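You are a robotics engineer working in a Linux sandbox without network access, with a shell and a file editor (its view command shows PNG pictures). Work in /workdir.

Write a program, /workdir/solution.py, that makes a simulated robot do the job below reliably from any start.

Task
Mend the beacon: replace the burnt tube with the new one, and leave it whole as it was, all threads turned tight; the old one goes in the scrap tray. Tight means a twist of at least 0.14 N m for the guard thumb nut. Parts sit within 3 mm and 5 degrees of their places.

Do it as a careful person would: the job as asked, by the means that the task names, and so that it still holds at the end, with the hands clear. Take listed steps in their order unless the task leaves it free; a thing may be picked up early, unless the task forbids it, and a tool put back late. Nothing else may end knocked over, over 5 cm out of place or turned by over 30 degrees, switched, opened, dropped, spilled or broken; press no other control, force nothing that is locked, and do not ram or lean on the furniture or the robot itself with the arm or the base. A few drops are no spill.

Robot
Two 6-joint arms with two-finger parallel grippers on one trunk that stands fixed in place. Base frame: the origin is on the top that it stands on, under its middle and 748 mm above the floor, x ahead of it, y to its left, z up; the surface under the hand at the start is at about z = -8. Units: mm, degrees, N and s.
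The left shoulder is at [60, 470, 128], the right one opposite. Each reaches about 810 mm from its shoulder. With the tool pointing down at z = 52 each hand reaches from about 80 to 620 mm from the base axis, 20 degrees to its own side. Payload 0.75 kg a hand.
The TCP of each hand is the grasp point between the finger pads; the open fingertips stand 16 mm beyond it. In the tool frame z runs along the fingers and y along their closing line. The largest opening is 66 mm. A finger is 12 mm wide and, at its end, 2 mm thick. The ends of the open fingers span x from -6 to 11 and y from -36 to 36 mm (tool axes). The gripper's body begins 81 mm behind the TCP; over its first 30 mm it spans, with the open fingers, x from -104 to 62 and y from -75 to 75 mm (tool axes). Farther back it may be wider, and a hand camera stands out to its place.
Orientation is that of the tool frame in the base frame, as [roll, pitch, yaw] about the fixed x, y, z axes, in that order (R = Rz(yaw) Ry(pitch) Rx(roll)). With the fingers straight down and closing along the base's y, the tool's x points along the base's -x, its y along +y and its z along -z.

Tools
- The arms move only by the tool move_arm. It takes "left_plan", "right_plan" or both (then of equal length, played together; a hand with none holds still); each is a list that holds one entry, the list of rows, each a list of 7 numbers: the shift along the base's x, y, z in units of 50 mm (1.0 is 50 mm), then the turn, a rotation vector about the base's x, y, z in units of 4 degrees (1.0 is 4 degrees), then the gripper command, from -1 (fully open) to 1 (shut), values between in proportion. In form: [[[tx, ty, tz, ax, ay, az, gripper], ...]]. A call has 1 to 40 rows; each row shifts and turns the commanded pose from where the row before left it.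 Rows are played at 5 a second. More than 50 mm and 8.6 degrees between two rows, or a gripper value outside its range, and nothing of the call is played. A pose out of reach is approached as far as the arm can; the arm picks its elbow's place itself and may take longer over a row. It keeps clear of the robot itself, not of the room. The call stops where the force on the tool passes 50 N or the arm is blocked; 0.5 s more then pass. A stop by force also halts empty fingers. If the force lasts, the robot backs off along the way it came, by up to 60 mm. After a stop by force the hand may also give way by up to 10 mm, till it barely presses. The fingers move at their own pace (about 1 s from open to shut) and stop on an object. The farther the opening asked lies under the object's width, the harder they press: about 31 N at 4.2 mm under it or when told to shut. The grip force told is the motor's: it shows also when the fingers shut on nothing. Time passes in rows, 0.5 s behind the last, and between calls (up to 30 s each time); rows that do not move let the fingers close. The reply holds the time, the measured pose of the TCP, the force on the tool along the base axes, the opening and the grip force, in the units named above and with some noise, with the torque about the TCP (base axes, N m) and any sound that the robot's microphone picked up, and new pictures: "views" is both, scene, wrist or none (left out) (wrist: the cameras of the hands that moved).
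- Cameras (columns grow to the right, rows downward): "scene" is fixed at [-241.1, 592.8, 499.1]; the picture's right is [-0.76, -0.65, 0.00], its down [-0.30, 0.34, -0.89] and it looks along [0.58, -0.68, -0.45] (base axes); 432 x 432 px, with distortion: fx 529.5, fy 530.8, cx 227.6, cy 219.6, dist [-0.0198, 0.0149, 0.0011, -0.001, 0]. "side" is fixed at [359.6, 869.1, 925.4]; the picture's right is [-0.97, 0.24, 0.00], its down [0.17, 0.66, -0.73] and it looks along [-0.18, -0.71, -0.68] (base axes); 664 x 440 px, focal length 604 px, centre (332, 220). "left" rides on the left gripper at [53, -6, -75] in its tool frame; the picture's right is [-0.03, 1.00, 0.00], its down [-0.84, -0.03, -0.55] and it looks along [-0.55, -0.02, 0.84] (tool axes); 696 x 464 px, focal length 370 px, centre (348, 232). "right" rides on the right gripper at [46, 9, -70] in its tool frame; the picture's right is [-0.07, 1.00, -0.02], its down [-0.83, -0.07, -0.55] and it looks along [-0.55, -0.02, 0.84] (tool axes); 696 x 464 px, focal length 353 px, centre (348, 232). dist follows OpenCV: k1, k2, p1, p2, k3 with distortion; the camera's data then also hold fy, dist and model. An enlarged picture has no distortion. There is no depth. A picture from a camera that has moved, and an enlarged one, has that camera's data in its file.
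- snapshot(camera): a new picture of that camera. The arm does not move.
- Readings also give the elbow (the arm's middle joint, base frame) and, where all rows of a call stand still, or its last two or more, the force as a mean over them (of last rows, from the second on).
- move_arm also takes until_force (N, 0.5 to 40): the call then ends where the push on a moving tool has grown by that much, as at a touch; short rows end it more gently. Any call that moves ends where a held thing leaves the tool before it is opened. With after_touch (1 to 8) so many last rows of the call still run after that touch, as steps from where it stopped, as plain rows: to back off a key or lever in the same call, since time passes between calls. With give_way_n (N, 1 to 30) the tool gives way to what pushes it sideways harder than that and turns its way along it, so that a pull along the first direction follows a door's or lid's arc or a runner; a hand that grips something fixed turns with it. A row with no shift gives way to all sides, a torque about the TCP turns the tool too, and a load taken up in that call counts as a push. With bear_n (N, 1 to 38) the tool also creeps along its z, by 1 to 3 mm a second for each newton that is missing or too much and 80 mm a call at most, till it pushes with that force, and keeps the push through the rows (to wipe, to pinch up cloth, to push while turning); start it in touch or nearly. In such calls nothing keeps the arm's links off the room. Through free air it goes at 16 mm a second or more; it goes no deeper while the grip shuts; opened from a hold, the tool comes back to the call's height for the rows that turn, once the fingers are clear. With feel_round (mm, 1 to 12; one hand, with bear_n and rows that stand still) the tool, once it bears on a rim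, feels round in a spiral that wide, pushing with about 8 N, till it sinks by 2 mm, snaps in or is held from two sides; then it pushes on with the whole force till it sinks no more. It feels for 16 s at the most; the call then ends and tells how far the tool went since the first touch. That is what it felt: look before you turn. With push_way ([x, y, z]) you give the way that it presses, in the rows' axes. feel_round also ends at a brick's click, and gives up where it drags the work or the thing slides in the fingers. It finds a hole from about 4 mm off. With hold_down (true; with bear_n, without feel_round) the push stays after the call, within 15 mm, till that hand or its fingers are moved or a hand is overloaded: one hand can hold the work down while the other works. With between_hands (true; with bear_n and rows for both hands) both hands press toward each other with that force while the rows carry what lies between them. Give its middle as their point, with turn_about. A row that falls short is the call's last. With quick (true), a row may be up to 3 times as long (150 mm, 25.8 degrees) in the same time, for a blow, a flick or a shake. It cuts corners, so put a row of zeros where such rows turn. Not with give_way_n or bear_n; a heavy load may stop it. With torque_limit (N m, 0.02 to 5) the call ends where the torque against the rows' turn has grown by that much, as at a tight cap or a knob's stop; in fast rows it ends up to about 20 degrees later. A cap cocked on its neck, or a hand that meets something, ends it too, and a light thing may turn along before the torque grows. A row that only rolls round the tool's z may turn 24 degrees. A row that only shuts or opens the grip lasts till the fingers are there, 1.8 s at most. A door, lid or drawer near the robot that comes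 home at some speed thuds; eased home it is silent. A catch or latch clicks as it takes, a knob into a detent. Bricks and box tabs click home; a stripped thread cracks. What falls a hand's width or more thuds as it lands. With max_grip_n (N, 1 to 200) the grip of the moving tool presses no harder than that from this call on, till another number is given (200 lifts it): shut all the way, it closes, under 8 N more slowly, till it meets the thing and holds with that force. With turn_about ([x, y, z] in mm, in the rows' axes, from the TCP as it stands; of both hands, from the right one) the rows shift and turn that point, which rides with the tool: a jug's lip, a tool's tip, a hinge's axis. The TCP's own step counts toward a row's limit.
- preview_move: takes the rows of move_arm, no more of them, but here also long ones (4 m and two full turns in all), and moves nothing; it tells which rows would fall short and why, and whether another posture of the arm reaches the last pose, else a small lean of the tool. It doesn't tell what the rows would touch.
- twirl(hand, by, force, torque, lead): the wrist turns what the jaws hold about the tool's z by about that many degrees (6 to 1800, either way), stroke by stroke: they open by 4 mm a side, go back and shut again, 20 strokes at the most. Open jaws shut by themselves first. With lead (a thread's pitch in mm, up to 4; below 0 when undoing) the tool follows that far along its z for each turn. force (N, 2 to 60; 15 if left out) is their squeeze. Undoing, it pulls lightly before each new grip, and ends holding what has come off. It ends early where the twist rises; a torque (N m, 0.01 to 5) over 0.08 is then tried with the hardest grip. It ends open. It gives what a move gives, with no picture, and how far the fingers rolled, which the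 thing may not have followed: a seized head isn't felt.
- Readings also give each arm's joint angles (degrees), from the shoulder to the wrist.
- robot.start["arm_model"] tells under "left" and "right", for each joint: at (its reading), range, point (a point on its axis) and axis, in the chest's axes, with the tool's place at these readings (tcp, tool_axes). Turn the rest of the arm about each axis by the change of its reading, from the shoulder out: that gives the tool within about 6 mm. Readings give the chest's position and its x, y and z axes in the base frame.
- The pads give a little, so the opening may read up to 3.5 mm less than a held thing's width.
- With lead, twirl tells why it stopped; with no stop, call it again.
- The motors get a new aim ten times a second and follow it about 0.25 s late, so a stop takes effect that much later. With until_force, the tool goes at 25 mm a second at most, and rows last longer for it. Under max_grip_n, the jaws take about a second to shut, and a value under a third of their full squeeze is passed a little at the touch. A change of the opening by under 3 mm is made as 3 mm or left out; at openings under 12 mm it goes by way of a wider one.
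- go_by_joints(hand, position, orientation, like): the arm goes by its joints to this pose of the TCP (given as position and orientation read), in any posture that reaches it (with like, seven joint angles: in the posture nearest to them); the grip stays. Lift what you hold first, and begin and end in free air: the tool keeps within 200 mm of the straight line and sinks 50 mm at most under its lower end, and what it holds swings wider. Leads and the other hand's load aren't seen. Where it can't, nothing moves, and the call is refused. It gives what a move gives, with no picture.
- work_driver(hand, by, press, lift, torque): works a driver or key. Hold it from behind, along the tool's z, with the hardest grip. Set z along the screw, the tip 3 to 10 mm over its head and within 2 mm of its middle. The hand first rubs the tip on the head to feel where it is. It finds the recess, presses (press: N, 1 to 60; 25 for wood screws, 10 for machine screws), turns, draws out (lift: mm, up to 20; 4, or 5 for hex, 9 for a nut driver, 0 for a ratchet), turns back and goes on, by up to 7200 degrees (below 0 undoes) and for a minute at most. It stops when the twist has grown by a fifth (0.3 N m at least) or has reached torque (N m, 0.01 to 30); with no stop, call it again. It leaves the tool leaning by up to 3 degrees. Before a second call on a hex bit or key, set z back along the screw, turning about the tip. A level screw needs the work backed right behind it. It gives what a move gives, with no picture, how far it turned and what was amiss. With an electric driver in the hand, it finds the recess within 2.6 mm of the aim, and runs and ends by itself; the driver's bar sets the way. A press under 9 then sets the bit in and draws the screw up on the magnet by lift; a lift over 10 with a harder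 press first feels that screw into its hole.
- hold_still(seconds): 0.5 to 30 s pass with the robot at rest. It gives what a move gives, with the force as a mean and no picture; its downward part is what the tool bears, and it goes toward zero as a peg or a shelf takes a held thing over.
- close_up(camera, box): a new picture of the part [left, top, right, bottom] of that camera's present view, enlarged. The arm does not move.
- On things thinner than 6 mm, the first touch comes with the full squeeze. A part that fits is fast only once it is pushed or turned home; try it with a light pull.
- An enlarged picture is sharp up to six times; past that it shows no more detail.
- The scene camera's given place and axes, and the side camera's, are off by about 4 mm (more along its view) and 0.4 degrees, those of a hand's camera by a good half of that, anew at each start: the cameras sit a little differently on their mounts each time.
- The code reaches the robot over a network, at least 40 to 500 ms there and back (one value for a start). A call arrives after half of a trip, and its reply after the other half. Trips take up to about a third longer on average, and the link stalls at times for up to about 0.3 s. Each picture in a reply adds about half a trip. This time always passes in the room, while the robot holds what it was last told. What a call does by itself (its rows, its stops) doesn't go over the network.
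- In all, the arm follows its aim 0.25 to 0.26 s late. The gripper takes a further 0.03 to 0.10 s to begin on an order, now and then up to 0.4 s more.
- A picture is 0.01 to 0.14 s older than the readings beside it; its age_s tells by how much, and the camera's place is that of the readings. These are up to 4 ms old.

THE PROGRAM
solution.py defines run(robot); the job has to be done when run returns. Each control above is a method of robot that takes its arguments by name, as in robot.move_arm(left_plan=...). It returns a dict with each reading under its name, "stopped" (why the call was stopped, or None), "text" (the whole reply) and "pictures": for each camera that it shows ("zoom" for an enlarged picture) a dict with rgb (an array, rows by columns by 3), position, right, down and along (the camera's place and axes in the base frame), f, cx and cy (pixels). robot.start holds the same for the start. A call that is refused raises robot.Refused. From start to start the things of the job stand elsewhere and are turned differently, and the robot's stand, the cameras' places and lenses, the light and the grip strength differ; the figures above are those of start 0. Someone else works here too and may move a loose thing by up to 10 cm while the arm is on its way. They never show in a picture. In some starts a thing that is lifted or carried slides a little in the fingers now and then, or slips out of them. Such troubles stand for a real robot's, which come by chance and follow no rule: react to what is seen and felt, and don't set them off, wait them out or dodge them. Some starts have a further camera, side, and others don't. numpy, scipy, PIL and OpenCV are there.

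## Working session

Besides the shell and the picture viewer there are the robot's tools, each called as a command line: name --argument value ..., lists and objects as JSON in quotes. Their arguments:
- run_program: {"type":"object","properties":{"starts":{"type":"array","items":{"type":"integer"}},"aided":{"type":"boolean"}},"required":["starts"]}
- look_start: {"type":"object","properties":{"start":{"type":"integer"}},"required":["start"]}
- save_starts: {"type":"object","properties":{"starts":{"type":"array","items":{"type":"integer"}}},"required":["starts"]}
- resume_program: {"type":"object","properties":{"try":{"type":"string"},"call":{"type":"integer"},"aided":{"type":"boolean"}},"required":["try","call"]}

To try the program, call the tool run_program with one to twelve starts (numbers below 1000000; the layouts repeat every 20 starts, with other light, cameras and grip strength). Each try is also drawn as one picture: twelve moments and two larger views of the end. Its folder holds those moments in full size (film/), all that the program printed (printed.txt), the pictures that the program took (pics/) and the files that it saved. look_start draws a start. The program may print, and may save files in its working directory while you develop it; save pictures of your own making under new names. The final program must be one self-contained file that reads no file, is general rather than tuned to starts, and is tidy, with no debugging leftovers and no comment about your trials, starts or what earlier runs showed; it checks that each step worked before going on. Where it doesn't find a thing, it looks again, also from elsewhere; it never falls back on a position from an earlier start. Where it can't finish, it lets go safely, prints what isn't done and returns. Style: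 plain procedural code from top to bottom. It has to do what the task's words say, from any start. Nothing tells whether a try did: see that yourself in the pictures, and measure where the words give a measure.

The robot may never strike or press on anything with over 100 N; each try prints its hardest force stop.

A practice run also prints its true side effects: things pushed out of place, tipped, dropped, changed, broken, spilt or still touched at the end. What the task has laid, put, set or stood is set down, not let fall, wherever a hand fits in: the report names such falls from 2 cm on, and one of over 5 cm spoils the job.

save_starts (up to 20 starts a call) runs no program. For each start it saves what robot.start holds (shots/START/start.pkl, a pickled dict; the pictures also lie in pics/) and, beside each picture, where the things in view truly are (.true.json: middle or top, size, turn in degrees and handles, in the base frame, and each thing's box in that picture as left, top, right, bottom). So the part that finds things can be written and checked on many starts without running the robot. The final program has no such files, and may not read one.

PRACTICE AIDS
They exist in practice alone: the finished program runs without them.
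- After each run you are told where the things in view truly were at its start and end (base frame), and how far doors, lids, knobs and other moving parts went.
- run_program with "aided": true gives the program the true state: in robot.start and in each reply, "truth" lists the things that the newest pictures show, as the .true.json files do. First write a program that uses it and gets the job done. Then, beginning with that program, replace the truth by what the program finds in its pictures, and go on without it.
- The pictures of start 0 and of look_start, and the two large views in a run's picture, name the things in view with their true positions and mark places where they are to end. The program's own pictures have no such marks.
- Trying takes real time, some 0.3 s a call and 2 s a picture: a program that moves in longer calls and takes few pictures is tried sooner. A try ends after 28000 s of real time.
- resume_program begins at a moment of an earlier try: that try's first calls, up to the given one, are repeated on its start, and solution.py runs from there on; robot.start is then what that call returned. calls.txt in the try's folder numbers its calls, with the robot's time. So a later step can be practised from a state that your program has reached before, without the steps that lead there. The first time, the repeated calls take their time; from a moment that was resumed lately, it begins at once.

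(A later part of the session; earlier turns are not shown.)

run_program --starts '[133,134,135,136,137,138,139,141,142,143,144,145]' --aided true

```text
start 133: the program ran to its end; ended at 838 s after 439 calls; force stops 0; side effects: none; picture: runs/054_start133/film.png
truly, at the start (base frame, mm): beacon base middle [201.0, 54.0, 25.0], turned -129.0 degrees; new tube middle [185.0, 329.0, 12.0], turned 40.0 degrees; amber dome middle [201.0, 54.0, 69.0], turned -129.0 degrees; wire guard middle [201.0, 54.0, 83.0], turned -129.0 degrees; guard thumb nut middle [239.0, 101.0, 46.0], turned -129.0 degrees; guard thumb nut middle [163.0, 8.0, 46.0], turned -129.0 degrees; scrap top [381.0, -251.0, 1.0], turned -86.0 degrees; scrap tray middle [381.0, -251.0, 15.0], turned -86.0 degrees; leaflet middle [567.0, -14.0, 135.0], turned -94.0 degrees; spare tube holder middle [452.0, 353.0, 36.0], turned -52.0 degrees
truly, at the end (base frame, mm): beacon base middle [199.0, 57.0, 25.0], turned -130.0 degrees; new tube middle [295.0, 191.0, 28.0], turned 69.0 degrees; amber dome middle [199.0, 57.0, 69.0], turned -130.0 degrees; wire guard middle [318.0, 351.0, 30.0], turned 121.0 degrees; guard thumb nut middle [156.0, 176.0, 4.0], turned -168.0 degrees; guard thumb nut middle [93.0, 130.0, 4.0], turned -140.0 degrees; scrap top [381.0, -251.0, 1.0], turned -86.0 degrees; spare tube holder middle [452.0, 353.0, 36.0], turned -52.0 degrees; scrap tray middle [381.0, -251.0, 15.0], turned -86.0 degrees; alarm clock middle [522.0, -497.0, 70.0], turned -89.0 degrees; fuse bin middle [605.0, 527.0, 61.0], turned -44.0 degrees
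DROP guard; Stopped: the guard was not found. Not done: take off the guard; take off the dome; take off the lens; take off the ring; put the burnt tube in the tray; put on the new tube; put on the ring; put on the lens; put on the dome; put on the guard; turn the first nut tight; turn the second nut tight

start 134: the program ran to its end; ended at 1844 s after 1288 calls; force stops 0; side effects: none; picture: runs/054_start134/film.png
truly, at the start (base frame, mm): beacon base middle [298.0, 183.0, 24.0], turned -95.0 degrees; new tube middle [370.0, -48.0, 11.0], turned -76.0 degrees; amber dome middle [298.0, 184.0, 69.0], turned -95.0 degrees; wire guard middle [298.0, 183.0, 83.0], turned -95.0 degrees; guard thumb nut middle [304.0, 244.0, 47.0], turned 128.0 degrees; guard thumb nut middle [293.0, 121.0, 45.0], turned -95.0 degrees; scrap top [305.0, -173.0, -2.0], turned -64.0 degrees; spare tube holder middle [478.0, 242.0, 5.0], turned -123.0 degrees; alarm clock middle [546.0, -604.0, 67.0], turned -112.0 degrees; scrap tray middle [305.0, -173.0, 11.0], turned -64.0 degrees; fuse bin middle [613.0, 464.0, 56.0], turned -91.0 degrees
truly, at the end (base frame, mm): beacon base middle [285.0, 167.0, 24.0], turned -91.0 degrees; new tube middle [285.0, 167.0, 50.0], turned -91.0 degrees; amber dome middle [287.0, 167.0, 69.0], turned -91.0 degrees; wire guard middle [285.0, 166.0, 83.0], turned -91.0 degrees; guard thumb nut middle [286.0, 228.0, 45.0], turned -179.0 degrees; guard thumb nut middle [283.0, 105.0, 45.0], turned -24.0 degrees; burnt tube middle [307.0, -167.0, 27.0], turned 89.0 degrees; scrap top [305.0, -173.0, -2.0], turned -64.0 degrees; scrap tray middle [305.0, -173.0, 11.0], turned -64.0 degrees; spare tube holder middle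 [478.0, 242.0, 5.0], turned -123.0 degrees; leaflet middle [576.0, -124.0, 125.0], turned -103.0 degrees; fuse bin middle [613.0, 464.0, 56.0], turned -91.0 degrees
DROP ring;

start 135: the program ran to its end; ended at 2180 s after 1363 calls; force stops 0; side effects: none; picture: runs/054_start135/film.png
truly, at the start (base frame, mm): beacon base middle [161.0, 46.0, 24.0], turned -65.0 degrees; new tube middle [29.0, 233.0, 11.0], turned -118.0 degrees; amber dome middle [160.0, 47.0, 68.0], turned -65.0 degrees; wire guard middle [160.0, 47.0, 81.0], turned -65.0 degrees; guard thumb nut middle [135.0, 100.0, 46.0], turned -108.0 degrees; guard thumb nut middle [186.0, -8.0, 45.0], turned 107.0 degrees; scrap top [186.0, -234.0, 0.0], turned -89.0 degrees; leaflet middle [380.0, -4.0, 131.0], turned -91.0 degrees; scrap tray middle [186.0, -234.0, 15.0], turned -89.0 degrees; spare tube holder middle [267.0, 336.0, 35.0], turned -23.0 degrees; alarm clock middle [384.0, -496.0, 77.0], turned -122.0 degrees
truly, at the end (base frame, mm): beacon base middle [168.0, 51.0, 24.0], turned -64.0 degrees; new tube middle [168.0, 51.0, 50.0], turned -64.0 degrees; amber dome middle [168.0, 52.0, 68.0], turned -42.0 degrees; wire guard middle [168.0, 52.0, 81.0], turned -64.0 degrees; guard thumb nut middle [142.0, 105.0, 45.0], turned -165.0 degrees; guard thumb nut middle [195.0, -2.0, 45.0], turned 69.0 degrees; burnt tube middle [172.0, -223.0, 16.0], turned 96.0 degrees; scrap top [186.0, -234.0, 0.0], turned -89.0 degrees; spare tube holder middle [267.0, 336.0, 35.0], turned -23.0 degrees; alarm clock middle [384.0, -496.0, 77.0], turned -122.0 degrees; fuse bin middle [402.0, 544.0, 62.0], turned -93.0 degrees; scrap tray middle [186.0, -234.0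, 15.0], turned -89.0 degrees; leaflet middle [380.0, -4.0, 131.0], turned -91.0 degrees
DROP new tube; DROP guard;

start 136: the program ran to its end; ended at 1247 s after 649 calls; force stops 0; side effects: beacon burnt was dropped, not set down; picture: runs/054_start136/film.png
truly, at the start (base frame, mm): beacon base middle [218.0, 113.0, 24.0], turned -48.0 degrees; new tube middle [123.0, 243.0, 12.0], turned -74.0 degrees; amber dome middle [218.0, 113.0, 67.0], turned -48.0 degrees; wire guard middle [218.0, 113.0, 80.0], turned -48.0 degrees; guard thumb nut middle [179.0, 156.0, 45.0], turned -37.0 degrees; guard thumb nut middle [258.0, 70.0, 46.0], turned 98.0 degrees; scrap top [345.0, -169.0, 1.0], turned -81.0 degrees; scrap tray middle [345.0, -169.0, 14.0], turned -81.0 degrees; leaflet middle [470.0, 123.0, 132.0], turned -76.0 degrees; spare tube holder middle [234.0, 424.0, 6.0], turned -100.0 degrees; fuse bin middle [336.0, 659.0, 63.0], turned -128.0 degrees
truly, at the end (base frame, mm): beacon base middle [215.0, 111.0, 24.0], turned -46.0 degrees; new tube middle [64.0, 151.0, 27.0], turned 70.0 degrees; reflector ring middle [159.0, 13.0, 4.0], turned -54.0 degrees; clear inner lens middle [135.0, 205.0, 26.0], turned -46.0 degrees; amber dome middle [329.0, 24.0, 33.0], turned -47.0 degrees; wire guard middle [-76.0, 164.0, 42.0], turned -45.0 degrees; guard thumb nut middle [313.0, 160.0, 3.0], turned -80.0 degrees; guard thumb nut middle [284.0, 206.0, 3.0], turned -104.0 degrees; scrap top [345.0, -169.0, 1.0], turned -81.0 degrees; spare tube holder middle [234.0, 424.0, 6.0], turned -100.0 degrees; scrap tray middle [345.0, -169.0, 14.0], turned -81.0 degrees; leaflet middle [470.0, 123.0, 132.0], turned -76.0 degrees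; fuse bin middle [336.0, 659.0, 63.0], turned -128.0 degrees; alarm clock middle [629.0, -299.0, 70.0], turned -49.0 degrees
DROP burnt tube; Stopped: the burnt tube was not found. Not done: put the burnt tube in the tray; put on the new tube; put on the ring; put on the lens; put on the dome; put on the guard; turn the first nut tight; turn the second nut tight

start 137: the program ran to its end; ended at 1081 s after 487 calls; force stops 0; side effects: none; picture: runs/054_start137/film.png
truly, at the start (base frame, mm): beacon base middle [252.0, -43.0, 23.0], turned -84.0 degrees; new tube middle [137.0, 144.0, 10.0], turned 125.0 degrees; amber dome middle [252.0, -43.0, 67.0], turned -84.0 degrees; wire guard middle [252.0, -44.0, 80.0], turned -84.0 degrees; guard thumb nut middle [246.0, 17.0, 46.0], turned -19.0 degrees; guard thumb nut middle [258.0, -102.0, 45.0], turned -142.0 degrees; scrap top [343.0, -207.0, -1.0], turned -78.0 degrees; leaflet middle [472.0, 129.0, 132.0], turned -87.0 degrees; scrap tray middle [343.0, -207.0, 12.0], turned -78.0 degrees; alarm clock middle [516.0, -434.0, 71.0], turned -66.0 degrees; spare tube holder middle [293.0, 387.0, 5.0], turned -80.0 degrees
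truly, at the end (base frame, mm): beacon base middle [252.0, -43.0, 23.0], turned -85.0 degrees; new tube middle [121.0, -7.0, 26.0], turned 91.0 degrees; reflector ring middle [252.0, -42.0, 40.0], turned -85.0 degrees; clear inner lens middle [252.0, -42.0, 60.0], turned -86.0 degrees; amber dome middle [490.0, -547.0, 21.0], turned -46.0 degrees; wire guard middle [70.0, -171.0, 41.0], turned -85.0 degrees; guard thumb nut middle [191.0, 90.0, 2.0], turned 77.0 degrees; guard thumb nut middle [146.0, -111.0, 2.0], turned -1.0 degrees; burnt tube middle [252.0, -43.0, 49.0], turned -85.0 degrees; scrap top [343.0, -207.0, -1.0], turned -78.0 degrees; spare tube holder middle [293.0, 387.0, 5.0], turned -80.0 degrees; scrap tray middle [343.0, -207.0, 12.0], turned -78.0 degrees; alarm clock middle [516.0, -434.0, 71.0], turned -66.0 degrees; leaflet middle [472.0, 129.0, 132.0], turned -87.0 degrees; fuse bin middle [434.0, 599.0, 56.0], turned -57.0 degrees
DROP dome; DROP dome; Stopped: the dome was not found. Not done: take off the dome; take off the lens; take off the ring; put the burnt tube in the tray; put on the new tube; put on the ring; put on the lens; put on the dome; put on the guard; turn the first nut tight; turn the second nut tight

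start 138: the program ran to its end; ended at 2086 s after 1407 calls; force stops 0; side effects: none; picture: runs/054_start138/film.png
truly, at the start (base frame, mm): beacon base middle [208.0, 59.0, 23.0], turned -45.0 degrees; new tube middle [390.0, 44.0, 11.0], turned -44.0 degrees; amber dome middle [208.0, 59.0, 65.0], turned -45.0 degrees; wire guard middle [208.0, 59.0, 78.0], turned -45.0 degrees; guard thumb nut middle [168.0, 100.0, 43.0], turned -45.0 degrees; guard thumb nut middle [249.0, 18.0, 43.0], turned -45.0 degrees; scrap top [318.0, -140.0, 0.0], turned -84.0 degrees; spare tube holder middle [309.0, 200.0, 33.0], turned -18.0 degrees; scrap tray middle [318.0, -140.0, 14.0], turned -84.0 degrees; leaflet middle [579.0, -47.0, 135.0], turned -90.0 degrees; fuse bin middle [543.0, 412.0, 62.0], turned -87.0 degrees
truly, at the end (base frame, mm): beacon base middle [215.0, 60.0, 23.0], turned -34.0 degrees; new tube middle [215.0, 60.0, 48.0], turned -34.0 degrees; amber dome middle [215.0, 60.0, 65.0], turned -8.0 degrees; wire guard middle [216.0, 60.0, 78.0], turned -35.0 degrees; guard thumb nut middle [168.0, 93.0, 43.0], turned 70.0 degrees; guard thumb nut middle [262.0, 28.0, 43.0], turned -76.0 degrees; burnt tube middle [319.0, -134.0, 26.0], turned 88.0 degrees; scrap top [318.0, -140.0, 0.0], turned -84.0 degrees; spare tube holder middle [309.0, 200.0, 33.0], turned -18.0 degrees; fuse bin middle [543.0, 412.0, 62.0], turned -87.0 degrees; scrap tray middle [318.0, -140.0, 14.0], turned -84.0 degrees
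DROP dome; DROP ring; DROP ring;

start 139: the program ran to its end; ended at 2095 s after 1230 calls; force stops 0; side effects: none; picture: runs/054_start139/film.png
truly, at the start (base frame, mm): beacon base middle [207.0, 67.0, 26.0], turned -116.0 degrees; new tube middle [300.0, 385.0, 13.0], turned -166.0 degrees; amber dome middle [207.0, 67.0, 69.0], turned -116.0 degrees; wire guard middle [207.0, 67.0, 82.0], turned -116.0 degrees; guard thumb nut middle [232.0, 120.0, 46.0], turned -116.0 degrees; guard thumb nut middle [181.0, 14.0, 47.0], turned -98.0 degrees; scrap top [204.0, -252.0, 2.0], turned -109.0 degrees; leaflet middle [433.0, -11.0, 129.0], turned -104.0 degrees; spare tube holder middle [317.0, 250.0, 36.0], turned -168.0 degrees; scrap tray middle [204.0, -252.0, 15.0], turned -109.0 degrees; fuse bin middle [556.0, 496.0, 58.0], turned -109.0 degrees
truly, at the end (base frame, mm): beacon base middle [219.0, 56.0, 26.0], turned -131.0 degrees; new tube middle [219.0, 56.0, 51.0], turned -131.0 degrees; amber dome middle [218.0, 56.0, 69.0], turned -130.0 degrees; wire guard middle [219.0, 54.0, 82.0], turned 49.0 degrees; guard thumb nut middle [257.0, 100.0, 46.0], turned 167.0 degrees; guard thumb nut middle [181.0, 11.0, 46.0], turned 90.0 degrees; burnt tube middle [197.0, -244.0, 29.0], turned 97.0 degrees; scrap top [205.0, -251.0, 2.0], turned -109.0 degrees; spare tube holder middle [317.0, 250.0, 36.0], turned -168.0 degrees; alarm clock middle [333.0, -520.0, 80.0], turned -174.0 degrees; scrap tray middle [205.0, -251.0, 15.0], turned -109.0 degrees; fuse bin middle [556.0, 496.0, 58.0], turned -109.0 degrees; leaflet middle [433.0, -11.0, 129.0], turned -104.0 degrees
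DROP new tube; DROP new tube; DROP guard;

start 141: the program ran to its end; ended at 2450 s after 1355 calls; force stops 2, the hardest at 69 N; side effects: none; picture: runs/054_start141/film.png
truly, at the start (base frame, mm): beacon base middle [228.0, -30.0, 27.0], turned -59.0 degrees; new tube middle [277.0, 101.0, 14.0], turned -37.0 degrees; amber dome middle [228.0, -30.0, 69.0], turned -59.0 degrees; wire guard middle [228.0, -30.0, 82.0], turned -59.0 degrees; guard thumb nut middle [199.0, 20.0, 46.0], turned -59.0 degrees; guard thumb nut middle [258.0, -80.0, 46.0], turned -59.0 degrees; scrap top [277.0, -273.0, 3.0], turned -95.0 degrees; leaflet middle [478.0, 108.0, 141.0], turned -92.0 degrees; scrap tray middle [277.0, -273.0, 16.0], turned -95.0 degrees; spare tube holder middle [266.0, 338.0, 9.0], turned -55.0 degrees; alarm clock middle [495.0, -515.0, 72.0], turned -116.0 degrees
truly, at the end (base frame, mm): beacon base middle [230.0, -35.0, 27.0], turned -58.0 degrees; new tube middle [230.0, -35.0, 52.0], turned -58.0 degrees; amber dome middle [229.0, -33.0, 69.0], turned -58.0 degrees; wire guard middle [230.0, -33.0, 82.0], turned -58.0 degrees; guard thumb nut middle [334.0, -148.0, 9.0], turned 136.0 degrees; guard thumb nut middle [261.0, -84.0, 46.0], turned 127.0 degrees; burnt tube middle [258.0, -282.0, 18.0], turned 116.0 degrees; scrap top [277.0, -273.0, 3.0], turned -95.0 degrees; scrap tray middle [277.0, -273.0, 16.0], turned -95.0 degrees; spare tube holder middle [266.0, 338.0, 9.0], turned -55.0 degrees; fuse bin middle [444.0, 512.0, 64.0], turned -108.0 degrees; alarm clock middle [495.0, -515.0, 72.0], turned -116.0 degrees; leaflet middle [478.0, 108.0, 141.0], turned -92.0 degrees
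DROP first nut; DROP second nut; Stopped: an arm met something on its way. Not done: turn the second nut tight

start 142: the program ran to its end; ended at 871 s after 471 calls; force stops 0; side effects: none; picture: runs/054_start142/film.png
truly, at the start (base frame, mm): beacon base middle [157.0, 206.0, 25.0], turned -96.0 degrees; new tube middle [434.0, 439.0, 13.0], turned -146.0 degrees; amber dome middle [157.0, 206.0, 67.0], turned -96.0 degrees; wire guard middle [157.0, 206.0, 80.0], turned -96.0 degrees; guard thumb nut middle [163.0, 263.0, 46.0], turned 36.0 degrees; guard thumb nut middle [152.0, 148.0, 46.0], turned 144.0 degrees; scrap top [406.0, -192.0, 2.0], turned -71.0 degrees; alarm clock middle [652.0, -440.0, 75.0], turned -127.0 degrees; spare tube holder middle [334.0, 418.0, 7.0], turned -121.0 degrees; scrap tray middle [406.0, -192.0, 17.0], turned -71.0 degrees; fuse bin middle [490.0, 631.0, 65.0], turned -90.0 degrees; leaflet middle [521.0, 130.0, 134.0], turned -86.0 degrees
truly, at the end (base frame, mm): beacon base middle [150.0, 196.0, 25.0], turned -90.0 degrees; new tube middle [302.0, 182.0, 28.0], turned -109.0 degrees; amber dome middle [148.0, 197.0, 67.0], turned -90.0 degrees; wire guard middle [40.0, 206.0, 30.0], turned -74.0 degrees; guard thumb nut middle [162.0, 71.0, 5.0], turned -83.0 degrees; guard thumb nut middle [249.0, 145.0, 5.0], turned -88.0 degrees; scrap top [406.0, -192.0, 2.0], turned -71.0 degrees; spare tube holder middle [334.0, 418.0, 7.0], turned -121.0 degrees; scrap tray middle [406.0, -192.0, 17.0], turned -71.0 degrees; leaflet middle [521.0, 130.0, 134.0], turned -86.0 degrees; fuse bin middle [490.0, 631.0, 65.0], turned -90.0 degrees
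DROP new tube; DROP guard; Stopped: the guard was not found. Not done: take off the guard; take off the dome; take off the lens; take off the ring; put the burnt tube in the tray; put on the new tube; put on the ring; put on the lens; put on the dome; put on the guard; turn the first nut tight; turn the second nut tight

start 143: the program ran to its end; ended at 2051 s after 1490 calls; force stops 0; side effects: none; picture: runs/054_start143/film.png
truly, at the start (base frame, mm): beacon base middle [241.0, 7.0, 22.0], turned -76.0 degrees; new tube middle [165.0, 274.0, 9.0], turned -135.0 degrees; amber dome middle [241.0, 6.0, 66.0], turned -76.0 degrees; wire guard middle [241.0, 7.0, 79.0], turned -76.0 degrees; guard thumb nut middle [226.0, 65.0, 44.0], turned 96.0 degrees; guard thumb nut middle [255.0, -51.0, 44.0], turned -10.0 degrees; scrap top [284.0, -259.0, -2.0], turned -95.0 degrees; leaflet middle [469.0, 81.0, 121.0], turned -99.0 degrees; scrap tray middle [284.0, -259.0, 13.0], turned -95.0 degrees; spare tube holder middle [304.0, 351.0, 33.0], turned -93.0 degrees; alarm clock middle [431.0, -556.0, 73.0], turned -159.0 degrees
truly, at the end (base frame, mm): beacon base middle [238.0, 2.0, 22.0], turned -82.0 degrees; new tube middle [238.0, 2.0, 48.0], turned -82.0 degrees; amber dome middle [240.0, 4.0, 66.0], turned -75.0 degrees; wire guard middle [239.0, 3.0, 79.0], turned -82.0 degrees; guard thumb nut middle [230.0, 62.0, 43.0], turned -123.0 degrees; guard thumb nut middle [247.0, -57.0, 43.0], turned 28.0 degrees; burnt tube middle [276.0, -246.0, 25.0], turned 93.0 degrees; scrap top [284.0, -259.0, -2.0], turned -95.0 degrees; spare tube holder middle [304.0, 351.0, 33.0], turned -93.0 degrees; scrap tray middle [284.0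, -259.0, 13.0], turned -95.0 degrees; alarm clock middle [431.0, -556.0, 73.0], turned -159.0 degrees; fuse bin middle [537.0, 514.0, 54.0], turned -95.0 degrees; leaflet middle [469.0, 81.0, 121.0], turned -99.0 degrees
DROP guard; DROP new tube; DROP new tube;

start 144: the program ran to its end; ended at 2244 s after 1658 calls; force stops 0; side effects: none; picture: runs/054_start144/film.png
truly, at the start (base frame, mm): beacon base middle [151.0, 178.0, 25.0], turned -29.0 degrees; new tube middle [276.0, 235.0, 12.0], turned -110.0 degrees; amber dome middle [151.0, 178.0, 68.0], turned -29.0 degrees; wire guard middle [151.0, 178.0, 81.0], turned -29.0 degrees; guard thumb nut middle [100.0, 207.0, 46.0], turned -173.0 degrees; guard thumb nut middle [202.0, 150.0, 46.0], turned 95.0 degrees; scrap top [354.0, -195.0, 1.0], turned -94.0 degrees; fuse bin middle [355.0, 619.0, 58.0], turned -77.0 degrees; leaflet middle [463.0, 181.0, 126.0], turned -75.0 degrees; spare tube holder middle [247.0, 396.0, 7.0], turned -123.0 degrees; scrap tray middle [354.0, -195.0, 15.0], turned -94.0 degrees
truly, at the end (base frame, mm): beacon base middle [154.0, 187.0, 25.0], turned -35.0 degrees; new tube middle [154.0, 187.0, 50.0], turned -35.0 degrees; reflector ring middle [63.0, 144.0, 4.0], turned 51.0 degrees; clear inner lens middle [290.0, 266.0, 26.0], turned 9.0 degrees; amber dome middle [247.0, 21.0, 34.0], turned -26.0 degrees; wire guard middle [-38.0, 192.0, 43.0], turned -35.0 degrees; guard thumb nut middle [154.0, 54.0, 4.0], turned 48.0 degrees; guard thumb nut middle [288.0, 204.0, 4.0], turned -7.0 degrees; burnt tube middle [334.0, -203.0, 17.0], turned 162.0 degrees; scrap top [354.0, -195.0, 1.0], turned -94.0 degrees; spare tube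 holder middle [247.0, 396.0, 7.0], turned -123.0 degrees; leaflet middle [463.0, 181.0, 126.0], turned -75.0 degrees; scrap tray middle [354.0, -195.0, 15.0], turned -94.0 degrees; fuse bin middle [355.0, 619.0, 58.0], turned -77.0 degrees
DROP dome; DROP lens; DROP ring; DROP new tube; DROP new tube; DROP new tube; DROP ring; Stopped: the ring could not be put in its seat. Not done: put on the ring; put on the lens; put on the dome; put on the guard; turn the first nut tight; turn the second nut tight

start 145: the program ran to its end; ended at 1801 s after 1069 calls; force stops 0; side effects: none; picture: runs/054_start145/film.png
truly, at the start (base frame, mm): beacon base middle [249.0, 62.0, 20.0], turned -128.0 degrees; new tube middle [407.0, 136.0, 8.0], turned -34.0 degrees; amber dome middle [249.0, 62.0, 64.0], turned -128.0 degrees; wire guard middle [249.0, 62.0, 77.0], turned -127.0 degrees; guard thumb nut middle [286.0, 110.0, 42.0], turned 127.0 degrees; guard thumb nut middle [213.0, 15.0, 42.0], turned 8.0 degrees; scrap top [362.0, -290.0, -4.0], turned -95.0 degrees; spare tube holder middle [392.0, 253.0, 2.0], turned -88.0 degrees; scrap tray middle [362.0, -290.0, 10.0], turned -95.0 degrees; leaflet middle [577.0, 49.0, 117.0], turned -87.0 degrees
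truly, at the end (base frame, mm): beacon base middle [247.0, 65.0, 20.0], turned -121.0 degrees; new tube middle [247.0, 65.0, 46.0], turned -121.0 degrees; amber dome middle [247.0, 65.0, 64.0], turned -121.0 degrees; wire guard middle [248.0, 65.0, 77.0], turned -121.0 degrees; guard thumb nut middle [277.0, 116.0, 41.0], turned -115.0 degrees; guard thumb nut middle [217.0, 14.0, 41.0], turned 23.0 degrees; burnt tube middle [363.0, -285.0, 23.0], turned -23.0 degrees; scrap top [362.0, -289.0, -4.0], turned -95.0 degrees; scrap tray middle [362.0, -289.0, 10.0], turned -95.0 degrees; spare tube holder middle [392.0, 253.0, 2.0], turned -88.0 degrees; fuse bin middle [573.0, 527.0, 60.0], turned -80.0 degrees
DROP guard;
```

```bash
cd /workdir && wc -l src/* && ls runs | tail -30
```

```text
  323 src/p1_arm.py
  140 src/p2_shapes.py
  229 src/p3_vision.py
  246 src/p4_table.py
  730 src/p5_parts.py
  219 src/p6_nuts.py
  230 src/p7_tube.py
   70 src/p8_run.py
 2187 total
052_start88
052_start91
052_start93
052_start94
052_start97
052_start98
053_start121
053_start122
053_start123
053_start124
053_start125
053_start126
053_start127
053_start128
053_start129
053_start130
053_start131
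053_start132
054_start133
054_start134
054_start135
054_start136
054_start137
054_start138
054_start139
054_start141
054_start142
054_start143
054_start144
054_start145
```

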